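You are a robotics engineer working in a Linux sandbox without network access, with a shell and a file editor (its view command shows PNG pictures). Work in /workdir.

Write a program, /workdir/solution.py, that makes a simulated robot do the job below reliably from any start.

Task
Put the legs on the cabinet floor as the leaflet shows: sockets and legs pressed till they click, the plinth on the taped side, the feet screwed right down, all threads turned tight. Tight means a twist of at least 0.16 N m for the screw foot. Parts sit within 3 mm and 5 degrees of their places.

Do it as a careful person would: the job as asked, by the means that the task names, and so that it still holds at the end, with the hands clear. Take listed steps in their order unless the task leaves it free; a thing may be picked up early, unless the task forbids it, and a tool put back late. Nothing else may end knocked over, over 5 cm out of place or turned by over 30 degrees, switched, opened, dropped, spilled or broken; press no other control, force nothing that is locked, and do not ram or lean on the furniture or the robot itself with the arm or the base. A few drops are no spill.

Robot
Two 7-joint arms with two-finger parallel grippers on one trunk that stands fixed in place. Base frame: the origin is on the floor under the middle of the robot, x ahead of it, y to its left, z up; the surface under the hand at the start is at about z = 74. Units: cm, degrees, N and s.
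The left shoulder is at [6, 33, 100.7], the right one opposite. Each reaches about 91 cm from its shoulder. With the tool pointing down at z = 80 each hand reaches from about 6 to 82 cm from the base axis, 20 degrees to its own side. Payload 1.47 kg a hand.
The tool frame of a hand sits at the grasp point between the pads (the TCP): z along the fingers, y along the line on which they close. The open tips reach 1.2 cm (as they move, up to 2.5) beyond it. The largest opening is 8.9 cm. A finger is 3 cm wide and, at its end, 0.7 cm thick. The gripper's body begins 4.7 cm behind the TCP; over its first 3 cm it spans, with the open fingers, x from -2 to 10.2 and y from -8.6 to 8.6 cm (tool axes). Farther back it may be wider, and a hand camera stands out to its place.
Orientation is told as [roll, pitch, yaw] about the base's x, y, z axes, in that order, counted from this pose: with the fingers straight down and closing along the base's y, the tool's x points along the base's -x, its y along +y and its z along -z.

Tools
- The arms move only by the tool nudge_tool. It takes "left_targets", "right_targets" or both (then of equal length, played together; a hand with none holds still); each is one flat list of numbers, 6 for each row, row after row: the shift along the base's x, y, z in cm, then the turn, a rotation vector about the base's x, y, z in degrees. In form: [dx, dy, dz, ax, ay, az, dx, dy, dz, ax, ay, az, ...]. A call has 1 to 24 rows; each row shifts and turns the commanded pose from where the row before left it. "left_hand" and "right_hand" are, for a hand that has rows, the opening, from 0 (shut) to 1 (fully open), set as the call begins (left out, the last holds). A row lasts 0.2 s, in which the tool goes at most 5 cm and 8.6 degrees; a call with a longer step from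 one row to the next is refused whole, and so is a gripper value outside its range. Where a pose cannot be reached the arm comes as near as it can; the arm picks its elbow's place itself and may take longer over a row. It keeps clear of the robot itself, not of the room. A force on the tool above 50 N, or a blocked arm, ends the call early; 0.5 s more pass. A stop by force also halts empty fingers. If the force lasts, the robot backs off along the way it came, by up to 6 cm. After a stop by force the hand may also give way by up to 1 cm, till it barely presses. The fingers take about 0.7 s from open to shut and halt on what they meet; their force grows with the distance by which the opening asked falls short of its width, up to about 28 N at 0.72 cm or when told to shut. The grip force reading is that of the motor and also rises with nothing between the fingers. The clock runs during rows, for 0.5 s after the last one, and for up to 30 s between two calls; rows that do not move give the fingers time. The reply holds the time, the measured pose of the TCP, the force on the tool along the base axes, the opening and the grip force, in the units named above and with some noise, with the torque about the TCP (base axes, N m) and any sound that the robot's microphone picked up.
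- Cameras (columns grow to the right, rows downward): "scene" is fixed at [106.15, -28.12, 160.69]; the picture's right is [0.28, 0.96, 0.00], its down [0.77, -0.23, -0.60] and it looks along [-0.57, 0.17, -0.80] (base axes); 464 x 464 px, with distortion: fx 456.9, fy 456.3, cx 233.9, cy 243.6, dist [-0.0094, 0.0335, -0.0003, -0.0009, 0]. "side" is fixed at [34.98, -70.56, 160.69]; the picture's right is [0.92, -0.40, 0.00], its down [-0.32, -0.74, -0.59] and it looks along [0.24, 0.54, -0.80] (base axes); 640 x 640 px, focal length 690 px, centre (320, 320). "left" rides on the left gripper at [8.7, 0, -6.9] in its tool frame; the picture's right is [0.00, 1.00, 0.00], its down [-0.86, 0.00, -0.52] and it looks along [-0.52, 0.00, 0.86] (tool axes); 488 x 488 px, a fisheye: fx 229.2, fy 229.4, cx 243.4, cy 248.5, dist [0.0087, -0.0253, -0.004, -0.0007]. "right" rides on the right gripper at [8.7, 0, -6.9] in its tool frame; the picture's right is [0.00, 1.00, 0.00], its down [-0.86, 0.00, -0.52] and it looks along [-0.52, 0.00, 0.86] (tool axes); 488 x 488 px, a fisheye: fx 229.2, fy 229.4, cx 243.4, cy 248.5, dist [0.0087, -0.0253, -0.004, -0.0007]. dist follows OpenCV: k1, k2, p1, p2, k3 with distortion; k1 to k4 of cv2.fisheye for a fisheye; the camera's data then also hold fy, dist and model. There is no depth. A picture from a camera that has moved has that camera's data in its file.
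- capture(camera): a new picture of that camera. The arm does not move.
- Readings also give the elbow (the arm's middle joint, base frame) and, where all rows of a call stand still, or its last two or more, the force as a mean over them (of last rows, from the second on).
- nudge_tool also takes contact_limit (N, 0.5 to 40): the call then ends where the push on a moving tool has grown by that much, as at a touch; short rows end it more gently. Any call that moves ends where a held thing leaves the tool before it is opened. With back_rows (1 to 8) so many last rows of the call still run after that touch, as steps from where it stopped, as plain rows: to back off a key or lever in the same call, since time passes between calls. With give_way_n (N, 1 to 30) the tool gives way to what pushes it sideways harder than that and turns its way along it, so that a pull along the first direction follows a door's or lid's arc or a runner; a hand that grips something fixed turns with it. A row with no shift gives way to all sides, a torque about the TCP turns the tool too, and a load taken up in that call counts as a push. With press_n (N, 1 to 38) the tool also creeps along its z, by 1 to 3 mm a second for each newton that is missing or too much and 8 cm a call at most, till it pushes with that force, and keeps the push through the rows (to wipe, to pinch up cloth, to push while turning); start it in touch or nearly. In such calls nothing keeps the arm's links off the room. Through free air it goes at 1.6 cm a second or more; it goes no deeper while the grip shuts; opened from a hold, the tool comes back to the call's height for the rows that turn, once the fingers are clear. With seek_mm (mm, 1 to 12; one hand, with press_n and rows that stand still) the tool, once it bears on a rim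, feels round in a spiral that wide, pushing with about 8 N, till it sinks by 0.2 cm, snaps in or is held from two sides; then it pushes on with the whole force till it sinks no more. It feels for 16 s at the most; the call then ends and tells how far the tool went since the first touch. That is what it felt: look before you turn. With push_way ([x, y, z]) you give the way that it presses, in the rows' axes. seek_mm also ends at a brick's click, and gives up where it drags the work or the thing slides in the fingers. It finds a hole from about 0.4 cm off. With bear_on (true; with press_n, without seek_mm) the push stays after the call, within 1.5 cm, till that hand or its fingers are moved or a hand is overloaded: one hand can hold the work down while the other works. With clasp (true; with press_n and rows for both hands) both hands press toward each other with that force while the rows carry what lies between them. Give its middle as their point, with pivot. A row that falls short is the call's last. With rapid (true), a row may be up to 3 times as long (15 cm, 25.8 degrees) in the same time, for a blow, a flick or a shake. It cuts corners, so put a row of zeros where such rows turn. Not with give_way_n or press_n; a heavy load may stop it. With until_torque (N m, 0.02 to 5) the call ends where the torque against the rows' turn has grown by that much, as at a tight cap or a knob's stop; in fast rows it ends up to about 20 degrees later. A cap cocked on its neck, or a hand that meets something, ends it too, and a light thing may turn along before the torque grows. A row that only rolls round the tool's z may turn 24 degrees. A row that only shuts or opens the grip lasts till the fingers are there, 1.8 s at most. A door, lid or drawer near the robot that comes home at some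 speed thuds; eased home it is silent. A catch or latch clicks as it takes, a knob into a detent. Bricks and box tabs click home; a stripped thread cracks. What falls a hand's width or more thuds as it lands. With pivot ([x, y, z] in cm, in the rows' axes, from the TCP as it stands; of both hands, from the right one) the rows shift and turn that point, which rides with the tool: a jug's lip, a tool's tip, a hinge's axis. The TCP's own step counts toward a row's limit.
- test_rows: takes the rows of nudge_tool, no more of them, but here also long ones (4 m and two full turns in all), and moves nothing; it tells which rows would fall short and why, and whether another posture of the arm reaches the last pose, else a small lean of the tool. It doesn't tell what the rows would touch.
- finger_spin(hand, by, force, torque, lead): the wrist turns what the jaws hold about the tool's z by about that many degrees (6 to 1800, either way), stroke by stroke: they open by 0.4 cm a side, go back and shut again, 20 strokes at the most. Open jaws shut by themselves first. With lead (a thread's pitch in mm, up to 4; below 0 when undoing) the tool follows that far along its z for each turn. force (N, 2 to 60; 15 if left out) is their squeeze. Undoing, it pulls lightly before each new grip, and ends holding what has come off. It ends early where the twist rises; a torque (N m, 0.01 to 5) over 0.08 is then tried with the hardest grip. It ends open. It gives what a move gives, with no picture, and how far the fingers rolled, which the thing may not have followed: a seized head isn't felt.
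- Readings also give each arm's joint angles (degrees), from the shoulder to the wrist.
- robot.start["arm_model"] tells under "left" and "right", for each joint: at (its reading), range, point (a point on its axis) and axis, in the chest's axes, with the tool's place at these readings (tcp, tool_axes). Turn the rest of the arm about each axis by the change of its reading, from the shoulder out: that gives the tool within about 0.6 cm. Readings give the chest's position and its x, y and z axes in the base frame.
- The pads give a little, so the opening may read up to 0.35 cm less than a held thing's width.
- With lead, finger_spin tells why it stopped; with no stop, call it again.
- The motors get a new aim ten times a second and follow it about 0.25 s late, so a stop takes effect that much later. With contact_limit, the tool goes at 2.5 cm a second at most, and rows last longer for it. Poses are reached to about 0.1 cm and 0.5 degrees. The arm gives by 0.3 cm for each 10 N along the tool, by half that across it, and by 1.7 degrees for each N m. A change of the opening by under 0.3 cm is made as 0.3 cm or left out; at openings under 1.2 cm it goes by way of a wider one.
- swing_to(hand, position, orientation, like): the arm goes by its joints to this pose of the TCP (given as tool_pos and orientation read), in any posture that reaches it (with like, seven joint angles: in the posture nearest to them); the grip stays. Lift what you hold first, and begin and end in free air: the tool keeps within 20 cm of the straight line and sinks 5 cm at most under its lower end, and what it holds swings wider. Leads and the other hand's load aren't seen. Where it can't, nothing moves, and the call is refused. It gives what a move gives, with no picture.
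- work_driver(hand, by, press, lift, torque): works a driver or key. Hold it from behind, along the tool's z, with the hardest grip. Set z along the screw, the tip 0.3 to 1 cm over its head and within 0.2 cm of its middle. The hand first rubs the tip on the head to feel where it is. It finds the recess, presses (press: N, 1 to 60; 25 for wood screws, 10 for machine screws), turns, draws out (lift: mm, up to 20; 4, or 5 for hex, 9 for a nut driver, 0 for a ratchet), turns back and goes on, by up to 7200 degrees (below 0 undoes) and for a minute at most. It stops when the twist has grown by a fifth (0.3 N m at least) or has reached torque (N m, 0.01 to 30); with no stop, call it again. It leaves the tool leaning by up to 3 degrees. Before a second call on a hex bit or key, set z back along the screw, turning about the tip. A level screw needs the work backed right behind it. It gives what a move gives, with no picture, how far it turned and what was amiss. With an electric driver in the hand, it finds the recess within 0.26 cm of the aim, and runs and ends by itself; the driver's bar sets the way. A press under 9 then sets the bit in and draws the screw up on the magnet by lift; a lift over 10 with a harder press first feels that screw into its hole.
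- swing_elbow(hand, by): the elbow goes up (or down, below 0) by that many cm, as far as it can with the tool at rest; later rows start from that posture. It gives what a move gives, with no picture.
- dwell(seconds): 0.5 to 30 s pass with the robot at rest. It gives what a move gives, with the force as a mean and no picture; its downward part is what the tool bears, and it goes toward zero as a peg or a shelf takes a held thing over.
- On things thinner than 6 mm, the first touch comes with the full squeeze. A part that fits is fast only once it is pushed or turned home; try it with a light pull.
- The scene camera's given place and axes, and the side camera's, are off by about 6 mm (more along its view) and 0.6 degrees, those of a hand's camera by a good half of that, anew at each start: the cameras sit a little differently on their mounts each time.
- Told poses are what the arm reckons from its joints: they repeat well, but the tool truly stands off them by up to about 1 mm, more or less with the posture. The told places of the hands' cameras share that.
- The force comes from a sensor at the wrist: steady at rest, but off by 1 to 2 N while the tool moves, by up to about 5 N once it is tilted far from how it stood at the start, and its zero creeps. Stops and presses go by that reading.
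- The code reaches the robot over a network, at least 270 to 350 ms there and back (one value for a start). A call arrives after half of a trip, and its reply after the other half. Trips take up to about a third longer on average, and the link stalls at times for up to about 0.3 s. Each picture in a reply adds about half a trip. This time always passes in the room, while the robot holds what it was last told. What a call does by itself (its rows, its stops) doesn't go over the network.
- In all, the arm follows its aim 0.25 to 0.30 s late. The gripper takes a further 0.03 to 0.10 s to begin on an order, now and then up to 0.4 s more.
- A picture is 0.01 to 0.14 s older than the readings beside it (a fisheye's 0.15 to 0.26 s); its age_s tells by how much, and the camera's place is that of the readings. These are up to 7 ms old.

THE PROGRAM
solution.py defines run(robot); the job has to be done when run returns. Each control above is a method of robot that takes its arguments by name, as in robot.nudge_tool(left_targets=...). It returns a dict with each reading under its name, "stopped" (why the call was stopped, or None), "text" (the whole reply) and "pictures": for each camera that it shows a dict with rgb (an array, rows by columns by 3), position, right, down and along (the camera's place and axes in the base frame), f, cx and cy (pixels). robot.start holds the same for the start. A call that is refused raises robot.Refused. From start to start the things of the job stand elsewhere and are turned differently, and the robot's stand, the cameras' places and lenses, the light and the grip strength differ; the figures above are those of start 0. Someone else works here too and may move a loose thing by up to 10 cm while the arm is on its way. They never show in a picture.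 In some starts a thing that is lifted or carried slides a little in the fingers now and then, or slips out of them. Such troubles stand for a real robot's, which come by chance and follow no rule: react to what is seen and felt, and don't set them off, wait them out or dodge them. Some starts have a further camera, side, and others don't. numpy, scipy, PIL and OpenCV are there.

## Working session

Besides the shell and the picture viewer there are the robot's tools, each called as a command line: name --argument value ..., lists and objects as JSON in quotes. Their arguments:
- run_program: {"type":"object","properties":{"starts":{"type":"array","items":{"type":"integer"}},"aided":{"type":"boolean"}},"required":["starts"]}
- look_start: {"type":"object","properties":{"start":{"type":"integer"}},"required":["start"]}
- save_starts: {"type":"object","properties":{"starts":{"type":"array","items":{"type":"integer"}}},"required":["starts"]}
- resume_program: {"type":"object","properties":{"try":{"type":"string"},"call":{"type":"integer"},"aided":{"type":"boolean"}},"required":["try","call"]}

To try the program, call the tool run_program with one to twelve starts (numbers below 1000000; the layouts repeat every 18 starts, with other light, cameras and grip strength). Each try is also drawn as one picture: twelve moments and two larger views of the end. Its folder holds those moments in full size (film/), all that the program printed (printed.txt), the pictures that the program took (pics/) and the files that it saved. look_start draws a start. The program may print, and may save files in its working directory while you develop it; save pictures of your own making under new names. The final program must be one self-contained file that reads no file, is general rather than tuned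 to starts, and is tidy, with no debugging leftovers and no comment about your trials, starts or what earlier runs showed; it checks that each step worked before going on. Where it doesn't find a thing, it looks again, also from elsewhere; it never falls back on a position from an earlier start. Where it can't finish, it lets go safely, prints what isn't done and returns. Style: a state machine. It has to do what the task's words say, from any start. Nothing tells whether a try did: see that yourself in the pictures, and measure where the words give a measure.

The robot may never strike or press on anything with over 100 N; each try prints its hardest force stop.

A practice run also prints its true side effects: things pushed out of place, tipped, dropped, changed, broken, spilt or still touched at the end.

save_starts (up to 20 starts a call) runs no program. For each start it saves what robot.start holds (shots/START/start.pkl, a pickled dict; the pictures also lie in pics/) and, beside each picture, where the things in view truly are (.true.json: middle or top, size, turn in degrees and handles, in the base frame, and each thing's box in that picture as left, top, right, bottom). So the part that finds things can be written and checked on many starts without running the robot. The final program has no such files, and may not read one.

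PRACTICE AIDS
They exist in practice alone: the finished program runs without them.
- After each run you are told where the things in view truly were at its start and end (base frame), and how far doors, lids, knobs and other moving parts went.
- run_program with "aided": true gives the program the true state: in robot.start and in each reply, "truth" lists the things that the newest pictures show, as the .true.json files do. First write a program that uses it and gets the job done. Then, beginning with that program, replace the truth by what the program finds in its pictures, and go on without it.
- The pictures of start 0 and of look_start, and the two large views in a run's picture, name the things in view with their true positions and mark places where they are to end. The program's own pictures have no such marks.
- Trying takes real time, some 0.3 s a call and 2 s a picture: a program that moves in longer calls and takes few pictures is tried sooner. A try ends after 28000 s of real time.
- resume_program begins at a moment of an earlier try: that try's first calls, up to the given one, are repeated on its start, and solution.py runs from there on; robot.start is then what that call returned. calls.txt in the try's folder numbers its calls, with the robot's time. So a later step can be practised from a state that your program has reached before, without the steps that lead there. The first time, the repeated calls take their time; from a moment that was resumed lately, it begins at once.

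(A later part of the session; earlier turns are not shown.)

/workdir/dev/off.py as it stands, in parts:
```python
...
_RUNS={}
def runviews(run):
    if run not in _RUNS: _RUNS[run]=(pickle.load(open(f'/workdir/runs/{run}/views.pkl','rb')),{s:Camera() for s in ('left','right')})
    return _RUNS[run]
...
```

```bash
cd /workdir; cat dev/src/80_job.py
```

```text
# --------------------------------------------------------------------------
# The job, as a state machine
# --------------------------------------------------------------------------

SAFE_HEIGHT = 87.5
MOST_SETBACKS, MOST_SECONDS = 30, 5000

# Where a hand looks from: ahead and outward of the panel's middle, height, roll and lean in degrees.
PANEL_LOOKS = [(0, 0, 102, -130, 0), (0, 0, 91, -90, 0), (0, 0, 91, 0, 25), (0, 0, 91, 120, 0)]
TABLE_LOOKS = [(-8, 28, 97, 120, 0), (8, 30, 97, 60, 0), (8, 30, 97, -60, 0), (-8, 30, 97, -120, 0)]
WIDER_LOOKS = [(-16, 10, 97, -60, 0), (-14, 42, 99, 0, 0), (14, 46, 99, 110, 10), (22, 22, 99, -110, 20)]
SEARCH_LOOKS = [(-6, 4, 106, 120, 0), (4, 22, 106, 0, 10), (4, 4, 106, -120, 0)]
FINAL_LOOKS = [(-6, 16, 95, 110, 0), (6, 16, 95, -110, 0), (0, 0, 93, 0, 20)]
MIDDLE_OF_TABLE = np.array((56.0, 0.0))

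# How far above its rest a part first meets the rim that it has to pass, and how far it may slide while pushed.
LEAD_INS = {SOCKET: 1.1, LEG: 2.4, PLINTH: 4.2, FOOT: 0.45}
SLIDES = {SOCKET: 1.6, LEG: 0.5, PLINTH: 0.5, FOOT: 0.5}
PUSHES = {SOCKET: 40, LEG: 40, PLINTH: 8, FOOT: 25}
CLICKING = (SOCKET, LEG)
SEATED = 0.25

# What is tried in turn where a part meets the rim: turns of a socket in degrees; shifts and turns of the plinth.
SOCKET_TRIES = (0, 0, 5, -5)
PLINTH_TRIES = np.concatenate([[(0, 0, 0)], ring(6) * 0.18, [(0, 0, 0.7), (0, 0, -0.7)], ring(10) * 0.34,
                               [(0, 0, 1.4), (0, 0, -1.4)], ring(12) * 0.5])

# Twists of a foot in N m: it runs free below the first, is tight from the second, and at its stop from the third.
FREE_TWIST, TIGHT_TWIST, STOP_TWIST = 0.12, 0.2, 0.36


class Job:
    """Each state is a method that does one step and gives the next state, or None at the end."""

    def __init__(self, robot):
        self.link = Link(robot)
        self.arms = [Arm(self.link, side) for side in ("left", "right")]
        self.bench = Bench()
        self.parked, self.gauged = set(), set()
        self.failures = []
        self.setbacks = self.attempts = self.blind_surveys = self.clicks_before = 0
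        self.move = self.held = self.grip = self.goal = self.key = self.turning = None

    def run(self):
        state = self.find_panel
        while state and self.setbacks < MOST_SETBACKS and self.link.reply["clock"] < MOST_SECONDS:
            try:
                state = state()
            except Exception as trouble:
                state = self.setback(trouble, self.recover)
        self.finish()

    def setback(self, what, state):
        print("Setback:", what)
        self.setbacks += 1
        return state

    # ---- Getting about and looking

    def park(self, arm):
        if arm not in self.parked:
            self.go(arm, arm.rolled_pose((44, 47 * arm.outward, 103), -arm.outward * 100 * DEG), WIDEST)
            arm.regain_posture(arm.aim)
            self.parked.add(arm)

    def travel(self, arm, goal, width):
        for other in self.arms:
            if other is not arm:
                self.park(other)
        self.parked.discard(arm)
        self.go(arm, goal, width)

    def way(self, arm, start, goal, width):
        if self.held is None:
            return route(arm, start, goal, obstacles_of(self.bench.things), width)
        load = carry(self.held, skin(self.move.part.kind.shapes, 1.0))
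        return route(arm, start, goal, obstacles_of(self.bench.apart_from(self.move.part)), self.move.grasp.width, load)

    def go(self, arm, goal, width):
        """Takes the hand to the goal by a free way; a width of None leaves the grip as it is."""
        arm.raise_elbow()
        poses = self.way(arm, arm.aim, goal, width)
        is_able = arm.can_follow(poses)
        if not is_able and self.held is None:
            self.unwind(arm, arm.rolled_pose((46, 30 * arm.outward, 104), arm.roll(goal)), width)
            poses = self.way(arm, arm.aim, goal, width)
            is_able = arm.can_follow(poses)
        if not is_able:
            self.failures.append((arm, goal))
            raise Trouble(f"the {arm.side} arm cannot get there")
        arm.follow(poses, width)

    def unwind(self, arm, goal, width):
        """Gets the arm out of an awkward posture: toward the goal as far as it can, and the rest by its joints."""
        stop = arm.nudge(self.way(arm, arm.aim, goal, width))
        if stop and (stop != OUT_OF_REACH or arm.aim[2, 3] < SAFE_HEIGHT):
            raise Trouble(f"the {arm.side} arm stopped: {stop}")
        arm.regain_posture(goal)

    def screens(self, arm):
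        return [shape for other in self.arms if other is not arm for shape in other.shapes]

    def look(self, arm):
        return arm.picture(self.screens(arm))

    def follow_panel(self, view):
        """Finds the panel in the view.  Gives its motion since it was last seen."""
        before = self.bench.panel.pose
        if not self.bench.track_panel([view]):
            raise Trouble("the panel is not where it was")
        return self.bench.panel.pose @ inverse(before)

    def tour(self, looks, middle=None):
        """Views of both hands from round the panel's middle."""
        views = []
        middle = self.bench.panel.pose[:2, 3] if middle is None else middle
        for arm in sorted(self.arms, key=lambda arm: arm in self.parked):
            for ahead, outward, height, roll, lean in looks:
                way = middle + (ahead, outward * arm.outward) - arm.shoulder[:2]
                place = arm.shoulder[:2] + unit(way) * np.clip(np.linalg.norm(way), 32, 66)
                try:
                    self.travel(arm, arm.rolled_pose((*place, height), roll * arm.outward * DEG, lean * DEG), WIDEST)
                except Trouble as trouble:
                    print("A look is left out:", trouble)
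                    continue
                views.append(self.look(arm))
        return views

    # ---- States: taking in the bench

    def find_panel(self):
        views = [arm.view_of(self.link.robot.start, self.screens(arm)) for arm in self.arms] * (self.setbacks == 0)
        self.bench.panel = find_panel(views) if views else None
        if not self.bench.panel:
            views += self.tour(SEARCH_LOOKS, MIDDLE_OF_TABLE)
            self.bench.panel = find_panel(views)
        if not self.bench.panel:
            return self.setback("the panel is not in sight", self.find_panel if self.setbacks < 2 else None)
        self.bench.leaflet = find_leaflet(views, self.bench.panel)
        return self.calibrate

    def calibrate(self):
        bench = self.bench
        views = self.tour(PANEL_LOOKS + TABLE_LOOKS)
        calibrate([arm.camera for arm in self.arms], bench.panel, views, [])
        if agreement([bench.panel], views) < 0.7:
            return self.setback("the views of the panel do not agree", self.find_panel)
        bench.leaflet = find_leaflet(views, bench.panel) or bench.leaflet
        return self.take_stock(views)

    def survey(self):
        views = self.tour(PANEL_LOOKS[1:] + TABLE_LOOKS)
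        if not self.bench.track_panel(views):
            return self.setback("the panel is not where it was", self.survey)
        return self.take_stock(views)

    def take_stock(self, views):
        self.bench.take_stock(views)
        if self.bench.missing():
            self.bench.take_stock(views + self.tour(WIDER_LOOKS))
        return self.choose

    def choose(self):
        bench = self.bench
        self.key = next((key for key in bench.fitted if key not in bench.home), None)
        if self.key:
            return self.reach_foot if self.key[0] is FOOT else self.press
        kind = bench.due_kind()
        if not kind:
            return self.inspect
        self.move, self.attempts = bench.next_move(self.arms, kind, self.failures), 0
        if self.move:
            self.blind_surveys = 0
            return self.pick
        self.blind_surveys += 1
        return self.setback(f"no {kind.name} can be taken", self.survey if self.blind_surveys < 3 else None)

    # ---- Holding a part

    def is_holding(self):
        return self.grip is not None and self.move.arm.width > 0.5

    def check_hold(self, play=0.12):
        """Raises trouble if the opening is no longer what it was when the part was taken."""
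        if abs(self.move.arm.width - self.grip) > play:
            raise Trouble(f"the {self.move.part.kind.name} has slipped")

    def over(self, tool):
        return shifted(tool, Z * max(HOVER, LEAD_INS[self.move.part.kind] + 2.2))

    def height(self):
        """How far the held part is above its place."""
        return self.move.arm.pose[2, 3] - self.move.place[2, 3]

    def has_clicked(self):
        return self.link.clicks > self.clicks_before

    def lift_off(self):
        """Lifts the held part a little.  If something holds it back, puts it down again and tells so."""
        arm, low = self.move.arm, self.move.arm.aim
        rise = arm.line(Z * 1.4, 0.5)
        arm.follow(rise + rise[-1:] * 2)
        if arm.force[2] > -3.3:
            return True
        arm.follow(arm.line(low[:3, 3] - arm.aim[:3, 3], 0.5))
        return False

    def lower(self, depth):
        self.move.arm.touch_down(depth, 2.5, 0.15)
        self.move.part.pose = self.move.arm.pose @ self.held
        self.let_go()

    def let_go(self):
        arm = self.move.arm
        self.held = self.grip = None
        arm.set_width(self.move.grasp.opening)
        arm.follow(arm.line(Z * HOVER, 1.7))

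    def put_back(self):
        """Sets the held part down: a socket on the panel, anything else where it was taken; failing that, where it is."""
        move, arm = self.move, self.move.arm
        spot = self.bench.free_spot(move.part) if move.part.kind is SOCKET else None
        place = move.pick if spot is None else shifted(move.place, spot - (move.place @ self.held)[:3, 3])
        try:
            if self.lift_off():
                self.go(arm, self.over(place), None)
        except Trouble as trouble:
            print("It cannot be taken there:", trouble)
        if self.is_holding():
            self.lower(arm.aim[2, 3] - TABLE_TOP)

    def free_hands(self):
        """Sets down what a hand holds, opens the fingers and lifts them clear."""
        for arm in self.arms:
            arm.aim = arm.pose
        if self.is_holding():
            self.put_back()
        if self.grip is not None:
            self.move.part.pose = self.move.arm.pose @ self.held
        self.held = self.grip = None
        for arm in self.arms:
            if arm not in self.parked:
                arm.set_width(min(WIDEST, arm.width + 1.2))
                arm.nudge(arm.line(Z * max(1.0, 93 - arm.aim[2, 3]), 2))

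    # ---- States: moving one part

    def pick(self):
        move, arm, part, bench = self.move, self.move.arm, self.move.part, self.bench
        offset = inverse(part.pose) @ move.pick
        self.travel(arm, shifted(move.pick, Z * max(HOVER, SAFE_HEIGHT - move.pick[2, 3])), move.grasp.opening)
        if not bench.confirm(part, [self.look(arm)]):
            return self.setback(f"the {part.kind.name} is not where it was", self.survey)
        move.pick = part.pose @ offset
        arm.follow(paced([arm.aim, shifted(move.pick, Z * HOVER)]))
        if arm.touch_down(HOVER, 5):
            self.failures.append((arm, move.pick))
            raise Trouble(f"the fingers met something over the {part.kind.name}")
        self.held = inverse(offset)
        self.goal = inverse(bench.panel.pose) @ move.place @ self.held
        onward = self.way(arm, self.over(move.pick), self.over(move.place), None)
        if not arm.can_follow([self.over(move.pick)] + onward + [move.place]):
            self.failures.append((arm, move.place))
            self.let_go()
            return self.setback(f"the {arm.side} arm could not bring the {part.kind.name}", self.choose)
        arm.tare()
        arm.set_width(0)
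        self.grip = arm.width
        if abs(self.grip - move.grasp.width) > 0.3 or not self.lift_off():
            self.failures.append((arm, move.pick))
            self.let_go()
            return self.setback(f"the fingers could not take the {part.kind.name}", self.survey)
        arm.follow(arm.line(Z * 1.2, 0.6) + paced([shifted(arm.aim, Z * 1.2), self.over(move.pick)]))
        return self.carry

    def carry(self):
        self.go(self.move.arm, self.over(self.move.place), None)
        return self.aim

    def aim(self):
        """Sees how the part sits in the fingers and where the panel is, and corrects the place by both."""
        move, arm, part, bench = self.move, self.move.arm, self.move.part, self.bench
        view = self.look(arm)
        self.check_hold()
        part.pose = arm.pose @ self.held
        fit_in_hand(part, arm.pose, view, shapes_of(bench.apart_from(part)), self.attempts > 0)
        self.held = inverse(arm.pose) @ part.pose
        self.follow_panel(view)
        twist = flat_pose(0, 0, 0, SOCKET_TRIES[self.attempts] * DEG * (part.kind is SOCKET))
        move.place = bench.panel.pose @ self.goal @ twist @ inverse(self.held)
        if gap(move.place, arm.aim) > 1.5:
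            return self.carry
        return self.set_down if move.end.site is None else self.insert

    def set_down(self):
        move, arm = self.move, self.move.arm
        arm.follow(paced([arm.aim, self.over(move.place), shifted(move.place, Z * 1.2)]))
        pose = move.place @ self.held
        self.lower(1.8)
        move.part.pose = pose
        return self.choose

    def insert(self):
        """Lowers the part onto its site, feeling round for the way in where it meets the rim."""
        move, arm, kind = self.move, self.move.arm, self.move.part.kind
        above = shifted(move.place, Z * (LEAD_INS[kind] + 1.0))
        self.clicks_before = self.link.clicks
        arm.follow(paced([arm.aim, self.over(move.place), above]) + [above] * 2)
        self.check_hold()
        arm.tare()
        is_in = self.feel_for_legs() if kind is PLINTH else self.feel_for_hole(LEAD_INS[kind])
        self.check_hold(0.3)
        return self.push_home if is_in or self.has_clicked() else self.retry

    def feel_for_hole(self, lead_in):
        arm = self.move.arm
        if not arm.touch_down(lead_in + 2.0, 6, 0.25) or not self.is_holding():
            return False
        return self.height() < 0.55 * lead_in or arm.seek() or self.height() < 0.55 * lead_in

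    def feel_for_legs(self):
        """Lowers the plinth lightly at small offsets round the one where it sank most, until both rings pass the legs' tops."""
        move, arm, lead_in = self.move, self.move.arm, LEAD_INS[PLINTH]
        rings = move.place @ self.held @ pose_of(Y * RING_OFFSET)
        centre, lowest, index = np.zeros(3), np.inf, 0
        for _ in PLINTH_TRIES:
            x, y, yaw = offset = centre + PLINTH_TRIES[index]
            place = rings @ flat_pose(x, y, 0, yaw * DEG) @ inverse(rings) @ move.place
            clear = min(max(self.height(), lead_in) + 0.5, lead_in + 1.6)
            arm.follow(paced([arm.aim, shifted(arm.aim, Z * (clear - self.height())), shifted(place, Z * clear)]))
            arm.touch_down(clear - lead_in + 1.3, 3, 0.13)
            self.check_hold(0.3)
            if self.height() < lead_in - 1.0:
                arm.touch_down(lead_in, 7, 0.25)
                return True
            if self.height() < lowest - 0.14:
                centre, lowest, index = offset, self.height(), 0
            index += 1
        return False

    def push_home(self):
        move, arm, kind = self.move, self.move.arm, self.move.part.kind
        if kind is not FOOT and not self.has_clicked():
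            arm.bear_down(PUSHES[kind], move.place[2, 3] - SLIDES[kind])
        if kind in CLICKING and not self.has_clicked() and (kind is SOCKET or self.height() > 1.2):
            return self.retry
        is_home = self.has_clicked() if kind in CLICKING else kind is PLINTH and abs(self.height()) < SEATED
        self.bench.note_fitted(move.part, move.end.site, is_home)
        self.let_go()
        return self.choose

    def retry(self):
        """Lifts the part to aim anew.  A socket that never goes in is taken to be a quarter turn off."""
        move, arm = self.move, self.move.arm
        self.check_hold(0.3)
        if not self.lift_off():
            self.bench.note_fitted(move.part, move.end.site, False)
            self.let_go()
            return self.choose
        arm.follow(arm.line(Z * (self.over(move.place)[2, 3] - arm.aim[2, 3]), 1.0))
        self.attempts += 1
        if self.attempts < len(SOCKET_TRIES):
            return self.setback(f"the {move.part.kind.name} missed its place", self.aim)
        self.failures.append((arm, move.place))
        self.held = self.held @ flat_pose(0, 0, 0, 90 * DEG * (move.part.kind is SOCKET))
        raise Trouble(f"the {move.part.kind.name} does not go in")

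    def press(self):
        """Presses a fitted part home with the fingertips on its top, and so gauges its height."""
        bench, (kind, _), part = self.bench, self.key, self.bench.fitted[self.key]
        arm, width, tool = best_touch(self.arms, part, obstacles_of(bench.apart_from(part)), self.failures)
        self.travel(arm, shifted(tool, Z * (HOVER + LEAD_INS[kind])), width)
        tool = self.follow_panel(self.look(arm)) @ tool
        self.clicks_before, start = self.link.clicks, LEAD_INS[kind] + 1.0
        arm.follow(paced([arm.aim, shifted(tool, Z * start)]) + [shifted(tool, Z * start)] * 2)
        arm.tare()
        if not arm.touch_down(start + 0.8, 3, 0.2):
            del bench.fitted[self.key]
            raise Trouble(f"the {kind.name} is not on its site")
        arm.bear_down(PUSHES[kind], tool[2, 3] - 0.8)
        rise = arm.pose[2, 3] - tool[2, 3]
        arm.follow(arm.line(Z * HOVER, 1.7))
        if self.has_clicked() or rise < SEATED:
            bench.home.add(self.key)
            self.gauged.add(self.key)
            return self.choose
        if kind is not FOOT:
            bench.loosen(self.key, rise)
        return self.setback(f"the {kind.name} does not go home", self.choose)

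    # ---- States: screwing a foot down

    def thread_left(self):
        return self.turning.foot.pose[2, 3] - self.bench.seat(*self.key)[2, 3]

    def reach_foot(self):
        bench, foot = self.bench, self.bench.fitted[self.key]
        turning = self.turning = best_turning(self.arms, foot, obstacles_of(bench.apart_from(foot)), self.failures)
        arm = turning.arm
        self.travel(arm, shifted(foot.pose @ turning.start, Z * HOVER), turning.grasp.opening)
        self.follow_panel(self.look(arm))
        arm.follow(paced([arm.aim, shifted(foot.pose @ turning.start, Z * HOVER)]))
        if arm.touch_down(HOVER, 5):
            raise Trouble("the fingers met something over the foot")
        while turning.stroke > 60 * DEG and not arm.can_follow(turning.arc(turning.stroke, STROKE_STEP)):
            turning.stroke -= 2 * STROKE_STEP
        turning.is_snug = self.thread_left() < 0.15
        return self.grip_foot

    def grip_foot(self):
        turning, arm = self.turning, self.turning.arm
        if turning.total > 2 * math.pi * (THREAD_LENGTH / THREAD_PITCH + 2):
            raise Trouble("a foot does not get tight")
        arm.tare()
        arm.set_width(0)
        if abs(arm.width - turning.grasp.width) > 0.3:
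            raise Trouble("the foot is not in the fingers")
        return self.tighten if turning.is_snug else self.stroke

    def stroke(self):
        """Turns the foot with a light push, following it down its thread, until the stroke ends or the twist rises."""
        turning, arm, start = self.turning, self.turning.arm, self.turning.arm.aim
        sink = min(max(self.thread_left(), 0), turning.stroke / (2 * math.pi) * THREAD_PITCH)
        stop = arm.nudge(turning.arc(turning.stroke, 8 * DEG, sink + 0.1), until_torque=0.15)
        turning.angle = min(turning.stroke, (0.2 - turn_between(start, arm.aim)[2]) % (2 * math.pi) - 0.2)
        turning.foot.pose = shifted(turning.foot.pose, -Z * sink * turning.angle / turning.stroke)
        turning.is_snug = bool(stop)
        return self.tighten if stop else self.return_stroke

    def tighten(self):
        """Turns on in small steps until the foot is at its stop, or is tight and takes the panel along."""
        turning, arm, twists = self.turning, self.turning.arm, []
        while turning.is_snug and turning.angle < turning.stroke + 6 * DEG:
            turning.angle += 1.5 * DEG
            arm.follow([turned(arm.aim, -Z * 1.5 * DEG, turning.foot.pose[:3, 3])] * 3)
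            twists.append(arm.twist)
            if twists[-1] > STOP_TWIST or (len(twists) > 24 and min(twists[-24:]) > TIGHT_TWIST):
                return self.leave_foot
            turning.is_snug = len(twists) < 6 or max(twists[-4:]) > FREE_TWIST
        return self.return_stroke

    def return_stroke(self):
        turning, arm = self.turning, self.turning.arm
        is_upright = arm.aim[2, 2] < -0.999
        arm.follow([arm.aim] * 2 + turning.arc(0, (20 if is_upright else 8) * DEG), turning.grasp.opening, rapid=is_upright)
        turning.total, turning.angle = turning.total + turning.angle, 0.0
        return self.grip_foot

    def leave_foot(self):
        """Lets go of the tight foot.  It is gauged unless it has been turned down the whole of its thread."""
        turning, arm = self.turning, self.turning.arm
        arm.set_width(turning.grasp.opening)
        arm.follow(arm.line(Z * HOVER, 1.7))
        turning.foot.pose = self.bench.seat(*self.key)
        if (turning.total + turning.angle) / (2 * math.pi) * THREAD_PITCH < THREAD_LENGTH - 0.15:
            return self.press
        self.bench.home.add(self.key)
        return self.choose

    # ---- States: setbacks and the end

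    def recover(self):
        self.free_hands()
        return self.survey if self.bench.panel else self.find_panel

    def inspect(self):
        """Looks whether every part is on its site, and whether the feet and the plinth are right down."""
        bench, views = self.bench, self.tour(FINAL_LOOKS)
        if not bench.track_panel(views):
            return self.setback("the panel is not where it was", self.survey)
        for key, part in bench.uppermost():
            score, rise = bench.sighting(part, views)
            if score < GONE:
                return self.setback(f"a {part.kind.name} is not on its site", self.survey)
            if part.kind not in CLICKING and rise > SEATED and key not in self.gauged:
                bench.home.discard(key)
        return self.setback("a part stands too high", self.choose) if bench.undone() else None

    def finish(self):
        try:
            self.free_hands()
            for arm in self.arms:
                self.park(arm)
        except (Trouble, self.link.robot.Refused) as trouble:
            print("The hands could not be cleared:", trouble)
        undone = self.bench.undone()
        print("Not fitted home: " + ", ".join(undone) if undone else "The job is done.")


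def run(robot):
    Job(robot).run()
```

```bash
cd /workdir; cat dev/x11.py; cat dev/off.py; cat dev/e_drop.py; cat dev/log.py; cat dev/t2.py; ls runs | tr '\n' ' '
```

```text
"""x11.py [starts]: find the fallen parts of the drop runs (016) and compare with the truth"""
from x6 import *
import off
_MID = {SOCKET: (0, 0, 0.85), LEG: (0, 0, 3.9), FOOT: (0, 0, 1.6), PLINTH: (0, 2.8, 3.4)}
N={'leg socket': SOCKET, 'cabinet leg': LEG, 'screw foot': FOOT, 'plinth board': PLINTH}
def tilt(p): return np.linalg.norm(tilt_of(p.pose[:3,2]))/DEG
def load(run,n=14):
    L,_=runviews(run); r=[i for i,d in enumerate(L) if d['tag']=='survey']; S=[[i for i in r if L[i]['side']==s] for s in ('left','right')]
    V=[rv(run,i) for s in S for i in s[:7]] if n==14 else [rv(run,i) for i in r]
    d=[d for d in L if d['tag']=='pick'][0]; B=bench_from(d); T=[]
    for i in r:
        for t in L[i]['truth'] or []:
            if t['name'] in N and not any(t['name']==s['name'] and math.dist(t['centre'],s['centre'])<0.5 for s in T): T.append(t)
    return V,B,T
def compare(B,T):
    left=list(B.loose)
    for t in T:
        k=N[t['name']]; p=min((p for p in left if p.kind is k),key=lambda p:math.dist(carry(p.pose,_MID[k]),t['centre']),default=None)
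        e=math.dist(carry(p.pose,_MID[k]),t['centre']) if p else 9
        if e<3: left.remove(p)
        if t['centre'][2]>50 and (e>0.3 or abs(tilt(p)-t['tilt'])>5): print('   ',k.name,t['centre'],'tilt',t['tilt'],'->','MISSED' if e>=3 else 'err %.2f tilt %.0f'%(e,tilt(p)))
    for p in left: print('    FALSE',p.kind.name,pr(p.pose))
if __name__=='__main__':
  for s in sys.argv[1:]:
    run='016_start'+s; V,B,T=load(run); t=time.time()
    B.track_panel(V); B.take_stock(V); print(s,'%.0fs'%(time.time()-t),len(B.loose),'of',len(T),[(k.name,s) for k,s in B.fitted]); compare(B,T)
    pickle.dump([(t.kind.name,t.pose) for t in B.things],open(f'v/drop{s}.pkl','wb'))
    sheet([draw(v,B.things) for v in (V[1],V[3],V[4],V[8],V[10],V[11])],3,out=f'v/drop{s}.png')
    off._RUNS.clear()
import sys,glob,pickle,numpy as np,cv2
sys.path.insert(0,'/workdir/dev')
from sol import *
import sol
from truth import truth
class FakeArm0:
    def __init__(s,side): s.side=side; s.mount=np.eye(4); s.gains=np.ones(3)/140
def sets():
    return sorted((int(f.split('start')[1].split('/')[0]),f) for f in glob.glob('/workdir/runs/00[89]_start*/views.pkl'))
def views_of(f):
    L=pickle.load(open(f,'rb')); arms={s:Camera() for s in ('left','right')}
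    V=[]
    for v in L:
        scr=[s.at(v['tool']) for s in finger_shapes(v['width'])+PALM]+[s.at(v['other']) for s in finger_shapes(8.9)+PALM+WRIST]
        w=View(v['pic'],arms[v['side']],scr); w.side=v["side"]; w.tag=v['tag']; w.tool=v['tool']; V.append(w)
    return V,arms
def sheet(ims,cols,size=None,out='/workdir/dev/v/a.png'):
    if size: ims=[cv2.resize(i,(size,size),interpolation=cv2.INTER_AREA) for i in ims]
    ims=list(ims)+[ims[0]*0]*(-len(ims)%cols)
    cv2.imwrite(out,np.vstack([np.hstack(ims[i:i+cols]) for i in range(0,len(ims),cols)])[...,::-1])
def true_panel(s):
    t=[t for t in truth(s) if 'panel' in t['name']][0]
    return flat_pose(t['centre'][0],t['centre'][1],75.8,t['yaw']*DEG)
def draw(v,things,others=(),z=1,box=None):
    im=(255*np.clip(v.rgb/2.0,0,1)**0.7).astype(np.uint8)
    im=cv2.resize(im,None,fx=z,fy=z,interpolation=cv2.INTER_CUBIC)
    for t in things:
        oth=[s for o in things if o is not t for s in o.shapes]+list(others)
        for m in matches_of([t],[v],oth,0.2):
            ok=m.weights*(np.abs(m.misses())<1.2)>0.5
            for p,k in zip(m.pixels(),ok): cv2.circle(im,tuple(int(round(x*16)) for x in (p+0.5)*z-0.5),16 if z>1 else 10,(0,255,0) if k else (255,0,0),-1,cv2.LINE_AA,4)
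    return im
def pr(p): return '(%.2f %.2f %.2f yaw %.1f tilt %.1f)'%(*p[:3,3],yaw_of(p)/DEG,np.linalg.norm(tilt_of(p[:3,2]))/DEG)
KINDS={k.name:k for k in (PANEL,SOCKET,LEG,FOOT,PLINTH,LEAFLET,BOARD)}
def loaded(s):
    V,cams=views_of(dict(sets())[s]); m,th=pickle.load(open('/workdir/dev/v/found.pkl','rb'))[s]
    for c,x in zip(cams.values(),m): c.mount=x
    return V,[Thing(KINDS[n],p) for n,p in th]
def true_parts(s):
    out=[]
    for t in truth(s):
        n=t['name'].split()[-1]
        if n in('socket','leg','foot') and t['tilt']==0:
            k=KINDS[n]; z={'socket':76.4,'leg':75.4,'foot':round(t['centre'][2]-1.6,1)}[n]
            out.append(Thing(k,flat_pose(*t['centre'][:2],z,t['yaw']*DEG)))
    return out
_RUNS={}
def runviews(run):
    if run not in _RUNS: _RUNS[run]=(pickle.load(open(f'/workdir/runs/{run}/views.pkl','rb')),{s:Camera() for s in ('left','right')})
    return _RUNS[run]
def rv(run,i):
    L,cams=runviews(run); v=L[i]; cam=cams[v['side']]
    def mk(v):
        cam.mount=v['mount']
        scr=[s.at(v['tool']) for s in finger_shapes(v['width'])+PALM]+[s.at(v['other']) for s in finger_shapes(8.9)+PALM+WRIST]
        return View(v['pic'],cam,scr)
    if cam.gains is None: mk([u for u in L if u['side']==v['side']][0])
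    w=mk(v); w.d=v; w.things=[Thing(KINDS[n],p) for n,p in v['things']]; w.part=w.things[v['part']] if v['part'] is not None else None
    if v['held'] is not None: w.part.pose=v['tool']@v['held']
    return w
def crop(v,im,pt,half,z):
    c=(v.project(np.array([pt]))[0]*z).astype(int); im=np.pad(im,((half,half),(half,half),(0,0)))
    c=np.clip(c,0,im.shape[0]-2*half-1)
    return im[c[1]:c[1]+2*half,c[0]:c[0]+2*half].copy()
def dim_mask(v,im):
    m=cv2.resize(v.is_open.astype(np.uint8),im.shape[1::-1],interpolation=cv2.INTER_NEAREST)
    e=cv2.morphologyEx(m,cv2.MORPH_GRADIENT,np.ones((2,2),np.uint8))>0; im[e]=(255,255,0); return im
import random
def run(robot):
    job = Job(robot); bench = job.bench; state = job.find_panel
    rng = random.Random(str(robot.start['left_joint angles']))
    while state != job.choose: state = state()
    bench.loose = [p for p in bench.loose if p.kind is PLINTH or is_in_slot(p)]
    for kind in ORDER:
        for _ in range(4):
            if not bench.open_sites(kind) or not any(p.kind is kind for p in bench.loose): break
            move = job.move = bench.next_move(job.arms, kind, [])
            if not move: break
            try:
                if job.pick() == job.carry:
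                    arm = move.arm; poses = job.way(arm, arm.aim, job.over(move.place), None); cut = rng.randrange(0, len(poses))
                    arm.follow([arm.aim] + poses[:cut]); at = arm.pose @ job.held
                    arm.nudge(poses[cut:cut + 2] + poses[cut:cut + 2][-1:] * 4, move.grasp.opening)
                    _w('DROP', kind.name, _p(at))
            except (Trouble, robot.Refused) as e: _w('SKIP', e)
            job.held = job.grip = None
            for arm in job.arms:
                arm.aim = arm.pose
                if arm not in job.parked: arm.nudge(arm.line(Z * max(0.5, 90 - arm.aim[2, 3]), 3), WIDEST)
            if move.end.site is None: bench.loose.remove(move.part)
            else: bench.note_fitted(move.part, move.end.site, True)
    bench.fitted, bench.home = {}, set(); job.move = None
    job.state = 'survey'; job.tour(PANEL_LOOKS[1:] + TABLE_LOOKS + WIDER_LOOKS)
    for arm in job.arms: job.park(arm)
    pickle.dump(_VIEWS, open('views.pkl', 'wb'))
import pickle, time, traceback, os
MOST_SECONDS, MOST_SETBACKS = 3000, 14; _T0 = time.time(); _LOG = []; _VIEWS = []
def _p(p): return '(%.2f %.2f %.2f y%.1f t%.1f)' % (*p[:3, 3], yaw_of(p) / DEG, np.linalg.norm(tilt_of(p[:3, 2])) / DEG)
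def _t(p):
    y, t = yaw_and_tilt(p); return '[%.2f %.2f %.2f y%.0f l%.0f]' % (*p[:3, 3], y / DEG, np.linalg.norm(t) / DEG)
_out = open('trace.txt', 'w')
def _w(*a): print(*a, file=_out, flush=True)
_call = Link.call
def _logged(self, control, **kw):
    try:
        r = _call(self, control, **kw)
    except self.robot.Refused as e:
        _w('      REFUSED', control, str(e)[:200]); raise
    self.n = getattr(self, 'n', 0) + 1
    if 'truth' in r and r['truth']: self.truth = r['truth']
    side = kw.get('hand') or kw.get('camera') or ('left' if 'left_targets' in kw else 'right' if 'right_targets' in kw else getattr(self, 'side', 'left'))
    self.side = side
    ex = [l[:170] for l in r['text'].split('\n') if l and not l.startswith(('left_', 'right_', 'chest', 'clock', 'left joints', 'right joints', 'stopped in row'))]
    opts = ' '.join(f'{k[:7]}={round(v, 2) if isinstance(v, float) else v}' for k, v in kw.items() if not k.endswith('targets') and k not in ('hand', 'position', 'orientation', 'like', 'push_way'))
    rows = len(kw.get(side + '_targets', ())) // 6
    if 'left_tool_pos' in r:
        _w('    ', self.n, r['clock'], side[0], control[:5], rows, opts, r[side + '_tool_pos'], r[side + '_orientation'], 'F', r[side + '_force'], 'T', r[side + '_torque'], 'w', r[side + '_width'], 'q', [round(q) for q in r[side + '_joint angles']], r['stopped'] or '', *ex)
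    elif control == 'test_rows':
        if 'fall short' in r['text']: _w('    ', self.n, 'test', r['text'][:400].replace('\n', ' | '))
    return r
Link.call = _logged
_KINDS = {'leg socket': SOCKET, 'cabinet leg': LEG, 'screw foot': FOOT, 'plinth board': PLINTH, 'cabinet floor panel': PANEL}
_MID = {SOCKET: (0, 0, 0.85), LEG: (0, 0, 3.9), FOOT: (0, 0, 1.6), PLINTH: (0, 2.8, 3.4), PANEL: (0, 0, -0.9)}
def _err(job, th):
    c = carry(th.pose, _MID[th.kind]); T = [t for t in getattr(job.link, 'truth', []) if _KINDS.get(t['name']) is th.kind]
    if not T: return ''
    t = min(T, key=lambda t: math.dist(t['centre'], c))
    return 'err %s true yaw %s tilt %s' % (np.round(c - t['centre'], 2), t['yaw'], t['tilt'])
def _wrap_state(name):
    f = getattr(Job, name)
    def g(self, *a):
        t = time.time(); _w('==', name, 'call', getattr(self.link, 'n', 0), 'clock', self.link.reply['clock'])
        self.state = name
        if time.time() - _T0 > 6000 and name not in ('finish', 'put_back'): print('CAPPED'); return None
        try:
            return f(self, *a)
        except Trouble as e:
            _w('  TROUBLE', e); raise
        except Exception:
            _w('  CRASH', traceback.format_exc()); print('CRASH'); raise
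        finally:
            m = self.move
            if name == 'choose' and m: _w('  move', m.start.part.kind.name, m.arm.side, 'cost %.1f' % m.cost, 'site', m.end.site, _p(m.start.part.pose), _t(m.pick), _t(m.place), '%.1fs' % (time.time() - t))
            if name == 'take_stock':
                _w('  stock %.1fs' % (time.time() - t), 'missing', [k.name for k in self.bench.missing()])
                for th in self.bench.things: _w('    ', th.kind.name, _p(th.pose))
            if name in ('choose', 'recover', 'finish'):
                pickle.dump(_VIEWS, open('views.pkl', 'wb'))
    g.__name__ = name
    setattr(Job, name, g)
for _n in 'find_panel calibrate survey take_stock choose pick carry aim set_down insert push_home retry press reach_foot tighten leave_foot recover inspect finish put_back'.split():
    if hasattr(Job, _n): _wrap_state(_n)
_look = Job.look
def _looked(self, arm):
    global _JOB
    _JOB = self
    v = _look(self, arm)
    _VIEWS.append(dict(tag=self.state, n=self.link.n, side=arm.side, pic=v.picture, tool=arm.pose, width=arm.width, truth=getattr(self.link, 'truth', None),
                       other=self.arms[arm.side == 'left'].pose, mount=arm.camera.mount, held=self.held,
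                       part=self.bench.things.index(self.move.start.part) if self.move and self.move.start.part in self.bench.things else None,
                       things=[(t.kind.name, t.pose) for t in self.bench.things], fitted=[(k.name, s, (k, s) in self.bench.home) for k, s in self.bench.fitted]))
    _w('   view', len(_VIEWS) - 1)
    return v
Job.look = _looked
_fit = fit
def fit(things, views, others, slack, *a, **k):
    b = things[0].pose; s = _fit(things, views, others, slack, *a, **k)
    if '_JOB' in globals() and _JOB.state in ('pick', 'aim', 'press', 'reach_foot', 'inspect', 'insert') and things[0].kind in _MID:
        _w('   fit', things[0].kind.name, '%.2f' % s, _p(things[0].pose), 'moved', np.round(things[0].pose[:3, 3] - b[:3, 3], 2), np.round(turn_between(b, things[0].pose) / DEG, 1), _err(_JOB, things[0]))
    return s
_setback = Job.setback
def _sb(self, what, state):
    _w('  SETBACK', what); print(getattr(self.link, 'n', 0), end=' '); return _setback(self, what, state)
Job.setback = _sb
from off import *
import time
out={}
for s,f in sets():
    V,cams=views_of(f); B=Bench()
    B.panel=P=find_panel(V[:2]); cal=[v for v in V if v.tag!='zone']
    calibrate(list(cams.values()),P,cal,[])
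    B.leaflet=find_leaflet(cal,P); t=time.time()
    B.take_stock(V)
    T=truth(s); line=''
    for p in B.loose[1:]:
        c=carry(p.pose,{SOCKET:(0,0,0.85),LEG:(0,0,3.9),FOOT:(0,0,1.6)}[p.kind])
        tt=min((t for t in T if p.kind.name in t['name'].split()[-1]),key=lambda t:math.dist(t['centre'],c))
        e=c-tt['centre']; a=agreement([p],nearest_views(V,p.middle,6),shapes_of(B.apart_from(p)))
        if np.linalg.norm(e)>0.3 or tt['tilt'] or a<0.85: line+=' %s%.2f/%.2f'%(p.kind.name[0],np.linalg.norm(e),a)
        if np.linalg.norm(e)>0.4 or tt['tilt']: line+='<%.0f,%d>'%(yaw_of(p.pose@pose_of(axes=turn(Z*90*DEG)))/DEG-90,tt['yaw'])
    be=[min(math.dist(t['centre'][:2],b.pose[:2,3]) for t in T if t['name'] in('leg board','foot board')) for b in B.boards]
    print(s,'%.1fs'%(time.time()-t),len(B.loose),[k.name for k in B.missing()],np.round(be,2),line)
    out[s]=([c.mount for c in cams.values()],[(t.kind.name,t.pose) for t in B.things])
pickle.dump(out,open('/workdir/dev/v/found.pkl','wb'))
002_start9 003_start0 004_start6 005_start6 006_start6 008_start10 008_start4 009_start11 009_start17 009_start2 009_start32 009_start49 009_start5 009_start8 009_start9 010_start6 011_start0 011_start1 011_start11 011_start13 011_start14 011_start16 011_start17 011_start2 011_start4 011_start5 011_start8 011_start9 012_start5 013_start0 013_start1 013_start12 013_start14 013_start15 013_start17 013_start2 013_start3 013_start5 013_start7 013_start8 013_start9 014_start6 015_start10 015_start11 015_start12 015_start13 015_start14 015_start15 015_start16 015_start17 015_start20 015_start24 015_start4 015_start7 016_start0 016_start13 016_start16 016_start3 016_start6 016_start9 
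```

```bash
cd /workdir/dev; time python x11.py 0 3 6 9 13 16 2>&1 | tail -120
```

```text
0 22s 8 of 13 []
    plinth [65.1, -31.7, 80.9] tilt 80 -> MISSED
    leg [54.9, 2.4, 76.5] tilt 71 -> MISSED
    leg [54.0, -16.2, 77.2] tilt 90 -> MISSED
    leg [58.6, -2.7, 77.2] tilt 89 -> MISSED
    foot [60.2, -36.3, 76.4] tilt 5 -> MISSED
    socket [66.4, -1.5, 76.6] tilt 43 -> MISSED
    foot [67.6, -36.2, 76.5] tilt 9 -> err 0.24 tilt 0
    FALSE foot (66.50 -1.89 74.70 yaw 0.0 tilt 0.0)
3 16s 10 of 13 []
    plinth [54.5, -13.2, 77.5] tilt 34 -> MISSED
    leg [64.2, -14.3, 77.2] tilt 90 -> MISSED
    foot [80.5, -27.2, 76.4] tilt 90 -> err 1.03 tilt 50
    foot [62.8, -28.8, 76.6] tilt 149 -> err 1.39 tilt 50
    socket [70.9, 1.5, 76.7] tilt 35 -> MISSED
    foot [77.1, -39.9, 78.0] tilt 180 -> err 1.71 tilt 0
    FALSE foot (70.80 1.76 74.70 yaw 0.0 tilt 0.0)
6 18s 9 of 13 []
    plinth [45.4, -26.8, 80.3] tilt 102 -> MISSED
    leg [60.6, -2.2, 79.7] tilt 0 -> MISSED
    foot [52.8, -36.0, 76.4] tilt 5 -> MISSED
    leg [76.2, 12.0, 75.4] tilt 90 -> MISSED
    foot [60.7, -28.9, 76.6] tilt 149 -> err 0.93 tilt 180
9 18s 11 of 13 []
    plinth [64.5, -41.2, 79.8] tilt 0 -> MISSED
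    leg [56.2, 14.2, 79.3] tilt 0 -> MISSED
    foot [53.0, -31.9, 76.3] tilt 0 -> MISSED
    socket [75.1, -4.0, 77.7] tilt 24 -> err 0.29 tilt 0
    socket [63.9, 11.9, 86.7] tilt 0 -> MISSED
    leg [71.0, 13.4, 79.3] tilt 0 -> MISSED
    foot [67.8, -31.3, 76.3] tilt 0 -> MISSED
    socket [60.1, -14.4, 77.7] tilt 24 -> err 0.40 tilt 0
    FALSE socket (59.72 6.51 76.80 yaw 180.0 tilt 180.0)
    FALSE foot (56.59 -27.56 74.61 yaw 66.3 tilt 50.0)
    FALSE leg (68.25 7.31 74.00 yaw 0.0 tilt 0.0)
    FALSE foot (68.14 -37.67 74.70 yaw 0.0 tilt 0.0)
13 20s 10 of 13 []
    plinth [59.2, -15.1, 76.6] tilt 19 -> MISSED
    leg [50.3, 9.6, 77.2] tilt 89 -> MISSED
    socket [67.7, 17.5, 77.9] tilt 17 -> err 0.55 tilt 24
16 16s 8 of 13 []
    plinth [59.3, -45.2, 78.3] tilt 30 -> MISSED
    foot [50.1, -43.7, 76.3] tilt 0 -> MISSED
    socket [62.5, 5.1, 80.4] tilt 36 -> MISSED
    leg [65.7, 3.1, 79.4] tilt 10 -> MISSED
    socket [69.1, -2.7, 77.7] tilt 23 -> MISSED
    FALSE foot (69.41 -2.98 74.70 yaw 0.0 tilt 0.0)
real	2m3.492s
user	2m1.384s
sys	0m1.045s
```

```bash
cd /workdir/dev; cat a7.py; for r in 011 012 013 015; do python a7.py $r; done 2>&1 | cut -c1-260 | head -60; cat x12.py
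```

```text
"""a7.py RUNNO.. : slip-outs and how the parts lay afterwards"""
import sys,glob,re
for no in sys.argv[1:]:
  for f in sorted(glob.glob(f'/workdir/runs/{no}_start*/trace.txt')):
    T=[l for i,l in zip(range(4000),open(f))]; kind=st=None
    for i,l in enumerate(T):
        if l.startswith('  move'): kind=l.split()[1]; mv=l.strip()[:75]
        if l.startswith('=='): st=l.split()[1]
        if re.match(r'     \d',l) and 'left the tool' in l:
            j=next((j for j in range(i,len(T)) if T[j].startswith('  stock')),None); odd=[]
            while j and j+1<len(T) and T[j+1].startswith('     ') and not re.match(r'     \d',T[j+1]):
                j+=1
                if T[j].split()[0]==kind: odd.append(T[j].strip()[len(kind):])
            print(f.split('/')[3],st,mv,'| at',re.search(r'\[.*?\]',l)[0],'|',*[o for o in odd if not re.search(r'(76.40|75.40|74.70|75.8\d|76.2\d|75.79|76.19|82.3\d) y\S+ t0.0',o) or kind=='plinth'])
011_start14 carry move socket left cost 0.8 site 1 (70.20 29.32 76.40 y90.1 t0.0) [70.01 29.3 | at [62.76, -7.6, 89.29] |  (77.47 6.00 77.00 y110.7 t24.0)  (65.34 -1.06 77.00 y64.0 t24.0)
011_start14 pick move socket right cost 1.5 site 1 (65.34 -1.06 77.00 y64.0 t24.0) [66.28 -1 | at [66.33, -1.48, 85.36] |  (77.53 6.04 77.00 y113.5 t24.0)  (64.72 -3.65 77.00 y57.6 t24.0)
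011_start9 carry move leg left cost 0.8 site 3 (70.91 13.21 75.40 y0.0 t0.0) [70.72 13.28 82 | at [59.93, -12.51, 88.49] |  (85.83 21.23 75.43 y-88.0 t90.0)  (63.13 -7.86 77.23 y-75.7 t90.0)
013_start14 carry move socket right cost 7.3 site 3 (55.40 29.33 76.40 y90.1 t0.0) [54.55 29. | at [72.77, -6.82, 89.42] |  (71.63 0.02 77.00 y53.4 t24.0)
013_start2 carry move plinth right cost 0.2 site 0 (63.08 -54.34 76.38 y10.5 t0.0) [63.08 -5 | at [51.44, -40.53, 88.96] |  (55.65 -46.50 76.76 y-11.3 t0.0)
013_start8 carry move leg right cost 11.1 site 0 (76.94 15.90 75.43 y-165.4 t90.0) [70.22 14 | at [69.13, 13.22, 92.65] |  (70.65 14.54 75.43 y28.5 t90.0)
013_start8 carry move leg left cost 3.0 site None (70.65 14.54 75.43 y28.5 t90.0) [73.98 16. | at [74.03, 16.6, 81.98] |  (70.69 13.86 75.43 y22.3 t90.0)
from x11 import *
ims=[]
for s,ks in (('3',(1,8)),('9',(1,8)),('0',(1,8))):
    V,B,T=load('016_start'+s); B.track_panel(V)
    for k in ks:
        v=V[k]; g=v.greyness(B.panel); on=v.is_open&~v.shows_none_of([B.panel.shapes[0].grown(-1)])
        w=np.median(v.warmth[on]); l=np.median(v.channels['light'][on])
        ims.append(np.dstack([np.clip(g,0,1)*255]*3).astype(np.uint8)); ims.append(np.dstack([np.clip((v.warmth-w)*5+0.5,0,1)*255]*3).astype(np.uint8))
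        legs=[t for t in T if 'cabinet' in t['name'] and B.panel.shapes[0].distance(np.array([t['centre']]))[0]<2]
        print(s,k,'panel w %.3f l %.2f'%(w,l),[(round(float(v.read('warmth',v.project(np.array([t['centre']])))[0]),3),round(float(v.read('light',v.project(np.array([t['centre']])))[0]),2)) for t in legs])
    off._RUNS.clear()
sheet(ims,4,360)
```

```bash
cd /workdir/dev; cat > x13.py <<'E'
from x11 import *
for s in '0 3 6 13 16'.split():
    run='016_start'+s; L,_=runviews(run); r=[i for i,d in enumerate(L) if d['tag']=='survey']; T=[]
    for i in r:
        for t in L[i]['truth'] or []:
            if t['name'] in N and not any(t['name']==u['name'] and math.dist(t['centre'],u['centre'])<0.5 for u in T): T.append(t)
    print('start',s, [ (t['name'],t['centre'][:2],t['yaw']) for t in L[r[0]]['truth'] if 'panel' in t['name']])
    for k in N: print('  ',k,[(t['centre'],t['tilt']) for t in T if t['name']==k])
    print('   drops', [l.strip()[5:40] for l in open(f'/workdir/runs/{run}/trace.txt') if l.startswith('DROP')])
    off._RUNS.clear()
E
python x13.py
```

```text
start 0 [('cabinet floor panel', [55.1, -15.5], 86.0)]
   leg socket [([45.3, 19.3, 77.2], 0), ([52.7, 19.3, 77.2], 0), ([50.7, 0.8, 76.4], 113), ([66.4, -1.5, 76.6], 43)]
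   cabinet leg [([54.9, 2.4, 76.5], 71), ([54.0, -16.2, 77.2], 90), ([58.6, -2.7, 77.2], 89), ([75.1, 14.7, 75.4], 90)]
   screw foot [([45.4, -36.2, 76.3], 0), ([52.8, -36.3, 76.3], 0), ([60.2, -36.3, 76.4], 5), ([67.6, -36.2, 76.5], 9)]
   plinth board [([65.1, -31.7, 80.9], 80)]
   drops ['socket (52.67 19.38 81.35 y89.8 t0.', 'socket (64.27 0.00 84.41 y87.3 t0.2', 'socket (45.25 19.31 81.38 y90.0 t0.', 'socket (51.97 3.69 85.86 y87.5 t0.1', 'leg (55.54 -0.13 81.18 y-7.8 t0.2)', 'leg (53.63 1.45 81.19 y-11.7 t0.4)', 'leg (59.43 -16.26 81.27 y-24.6 t0.1', 'plinth (61.25 -34.12 85.78 y39.3 t0', 'foot (45.25 -36.23 82.58 y0.1 t0.1)']
start 3 [('cabinet floor panel', [62.0, -13.0], -88.0)]
   leg socket [([56.5, -9.8, 77.7], 24), ([65.8, -7.3, 77.8], 0), ([65.2, 19.3, 77.2], 0), ([70.9, 1.5, 76.7], 35)]
   cabinet leg [([64.2, -14.3, 77.2], 90), ([59.2, 11.3, 77.8], 89), ([65.2, 8.5, 79.3], 0), ([79.7, 12.1, 75.4], 90)]
   screw foot [([-19.5, -77.6, 1.6], 180), ([80.5, -27.2, 76.4], 90), ([62.8, -28.8, 76.6], 149), ([77.1, -39.9, 78.0], 180)]
   plinth board [([54.5, -13.2, 77.5], 34)]
   drops ['socket (65.89 -6.16 85.95 y91.2 t0.', 'socket (70.65 0.10 81.40 y91.5 t0.2', 'socket (53.50 -9.74 85.96 y91.6 t0.', 'socket (65.15 19.47 85.86 y90.2 t0.', 'leg (67.22 -16.60 81.23 y-22.7 t0.1', 'leg (65.23 8.53 80.35 y0.0 t0.3)', 'leg (57.84 8.41 80.39 y0.2 t0.4)', 'plinth (50.22 -13.34 82.70 y-88.1 t', 'foot (73.90 -34.89 88.53 y-0.1 t0.0', 'foot (68.90 -24.63 88.63 y10.0 t0.3', 'foot (52.82 -23.89 88.64 y16.6 t0.2', 'foot (64.20 -33.13 88.62 y2.2 t0.2)']
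start 6 [('cabinet floor panel', [55.8, -13.1], -90.0)]
   leg socket [([48.7, -5.5, 78.2], 113), ([53.5, 14.4, 78.4], 0), ([73.8, 10.2, 77.5], 5), ([67.6, 19.4, 77.2], 0)]
   cabinet leg [([60.6, -2.2, 79.7], 0), ([61.2, -11.1, 77.2], 90), ([57.7, -0.5, 77.2], 90), ([76.2, 12.0, 75.4], 90)]
   screw foot [([45.3, -36.7, 76.3], 0), ([52.8, -36.0, 76.4], 5), ([83.4, -62.5, 75.6], 49), ([60.7, -28.9, 76.6], 149)]
   plinth board [([45.4, -26.8, 80.3], 102)]
   drops ['socket (53.60 16.15 85.89 y90.1 t0.', 'socket (61.86 9.57 85.89 y89.9 t0.4', 'socket (47.33 -9.69 85.91 y90.0 t0.', 'socket (67.49 19.33 81.43 y89.8 t0.', 'leg (59.82 -1.82 81.18 y-8.5 t0.2)', 'leg (50.58 -1.10 81.13 y-16.3 t0.3)', 'leg (61.90 -16.24 81.17 y-23.7 t0.2', 'plinth (48.41 -24.74 82.84 y-57.9 t', 'foot (58.76 -20.45 88.46 y13.3 t0.5', 'foot (61.26 -32.01 88.49 y2.4 t0.1)']
start 13 [('cabinet floor panel', [55.8, -2.2], -1.0)]
   leg socket [([33.8, 22.9, 1.9], 24), ([64.6, 7.8, 77.8], 0), ([60.7, 29.5, 77.2], 0), ([67.7, 17.5, 77.9], 17)]
   cabinet leg [([45.9, 8.1, 77.2], 90), ([50.3, 9.6, 77.2], 89), ([62.1, 15.5, 80.3], 0), ([74.9, 17.4, 75.4], 90)]
   screw foot [([47.2, -24.4, 76.3], 0), ([54.5, -24.8, 76.3], 0), ([62.1, -25.3, 76.3], 0), ([69.5, -25.7, 76.3], 0)]
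   plinth board [([59.2, -15.1, 76.6], 19)]
   drops ['socket (66.97 16.61 81.38 y60.3 t3.', 'socket (64.38 8.17 85.84 y6.7 t0.4)', 'socket (43.07 10.40 81.32 y14.5 t0.', 'socket (60.66 29.52 81.51 y90.4 t0.', 'leg (61.85 15.59 81.17 y-2.6 t0.4)', 'leg (46.06 2.94 81.23 y-17.3 t0.1)', 'leg (50.56 13.85 81.17 y-4.5 t0.3)', 'plinth (56.47 -24.21 82.69 y-2.0 t0']
start 16 [('cabinet floor panel', [60.0, -18.6], -88.0)]
   leg socket [([52.0, -15.2, 77.8], 0), ([60.8, 7.5, 78.3], 23), ([62.5, 5.1, 80.4], 36), ([69.1, -2.7, 77.7], 23)]
   cabinet leg [([23.5, 14.0, 1.4], 90), ([54.9, 0.7, 77.8], 89), ([65.7, 3.1, 79.4], 10), ([80.1, 5.7, 75.4], 90)]
   screw foot [([50.1, -43.7, 76.3], 0), ([57.6, -43.1, 76.3], 0), ([64.9, -42.4, 76.3], 0), ([72.3, -41.6, 76.3], 0)]
   plinth board [([59.3, -45.2, 78.3], 30)]
   drops ['socket (69.44 -2.24 84.47 y91.4 t0.', 'socket (59.43 7.76 85.91 y90.0 t0.3', 'socket (51.99 -15.38 85.81 y91.4 t0', 'socket (60.35 5.40 85.86 y90.5 t0.4', 'leg (56.69 -3.08 81.16 y-7.7 t0.4)', 'leg (53.75 -2.29 81.23 y-6.4 t0.2)', 'plinth (58.70 -50.88 82.72 y-6.1 t0']
```

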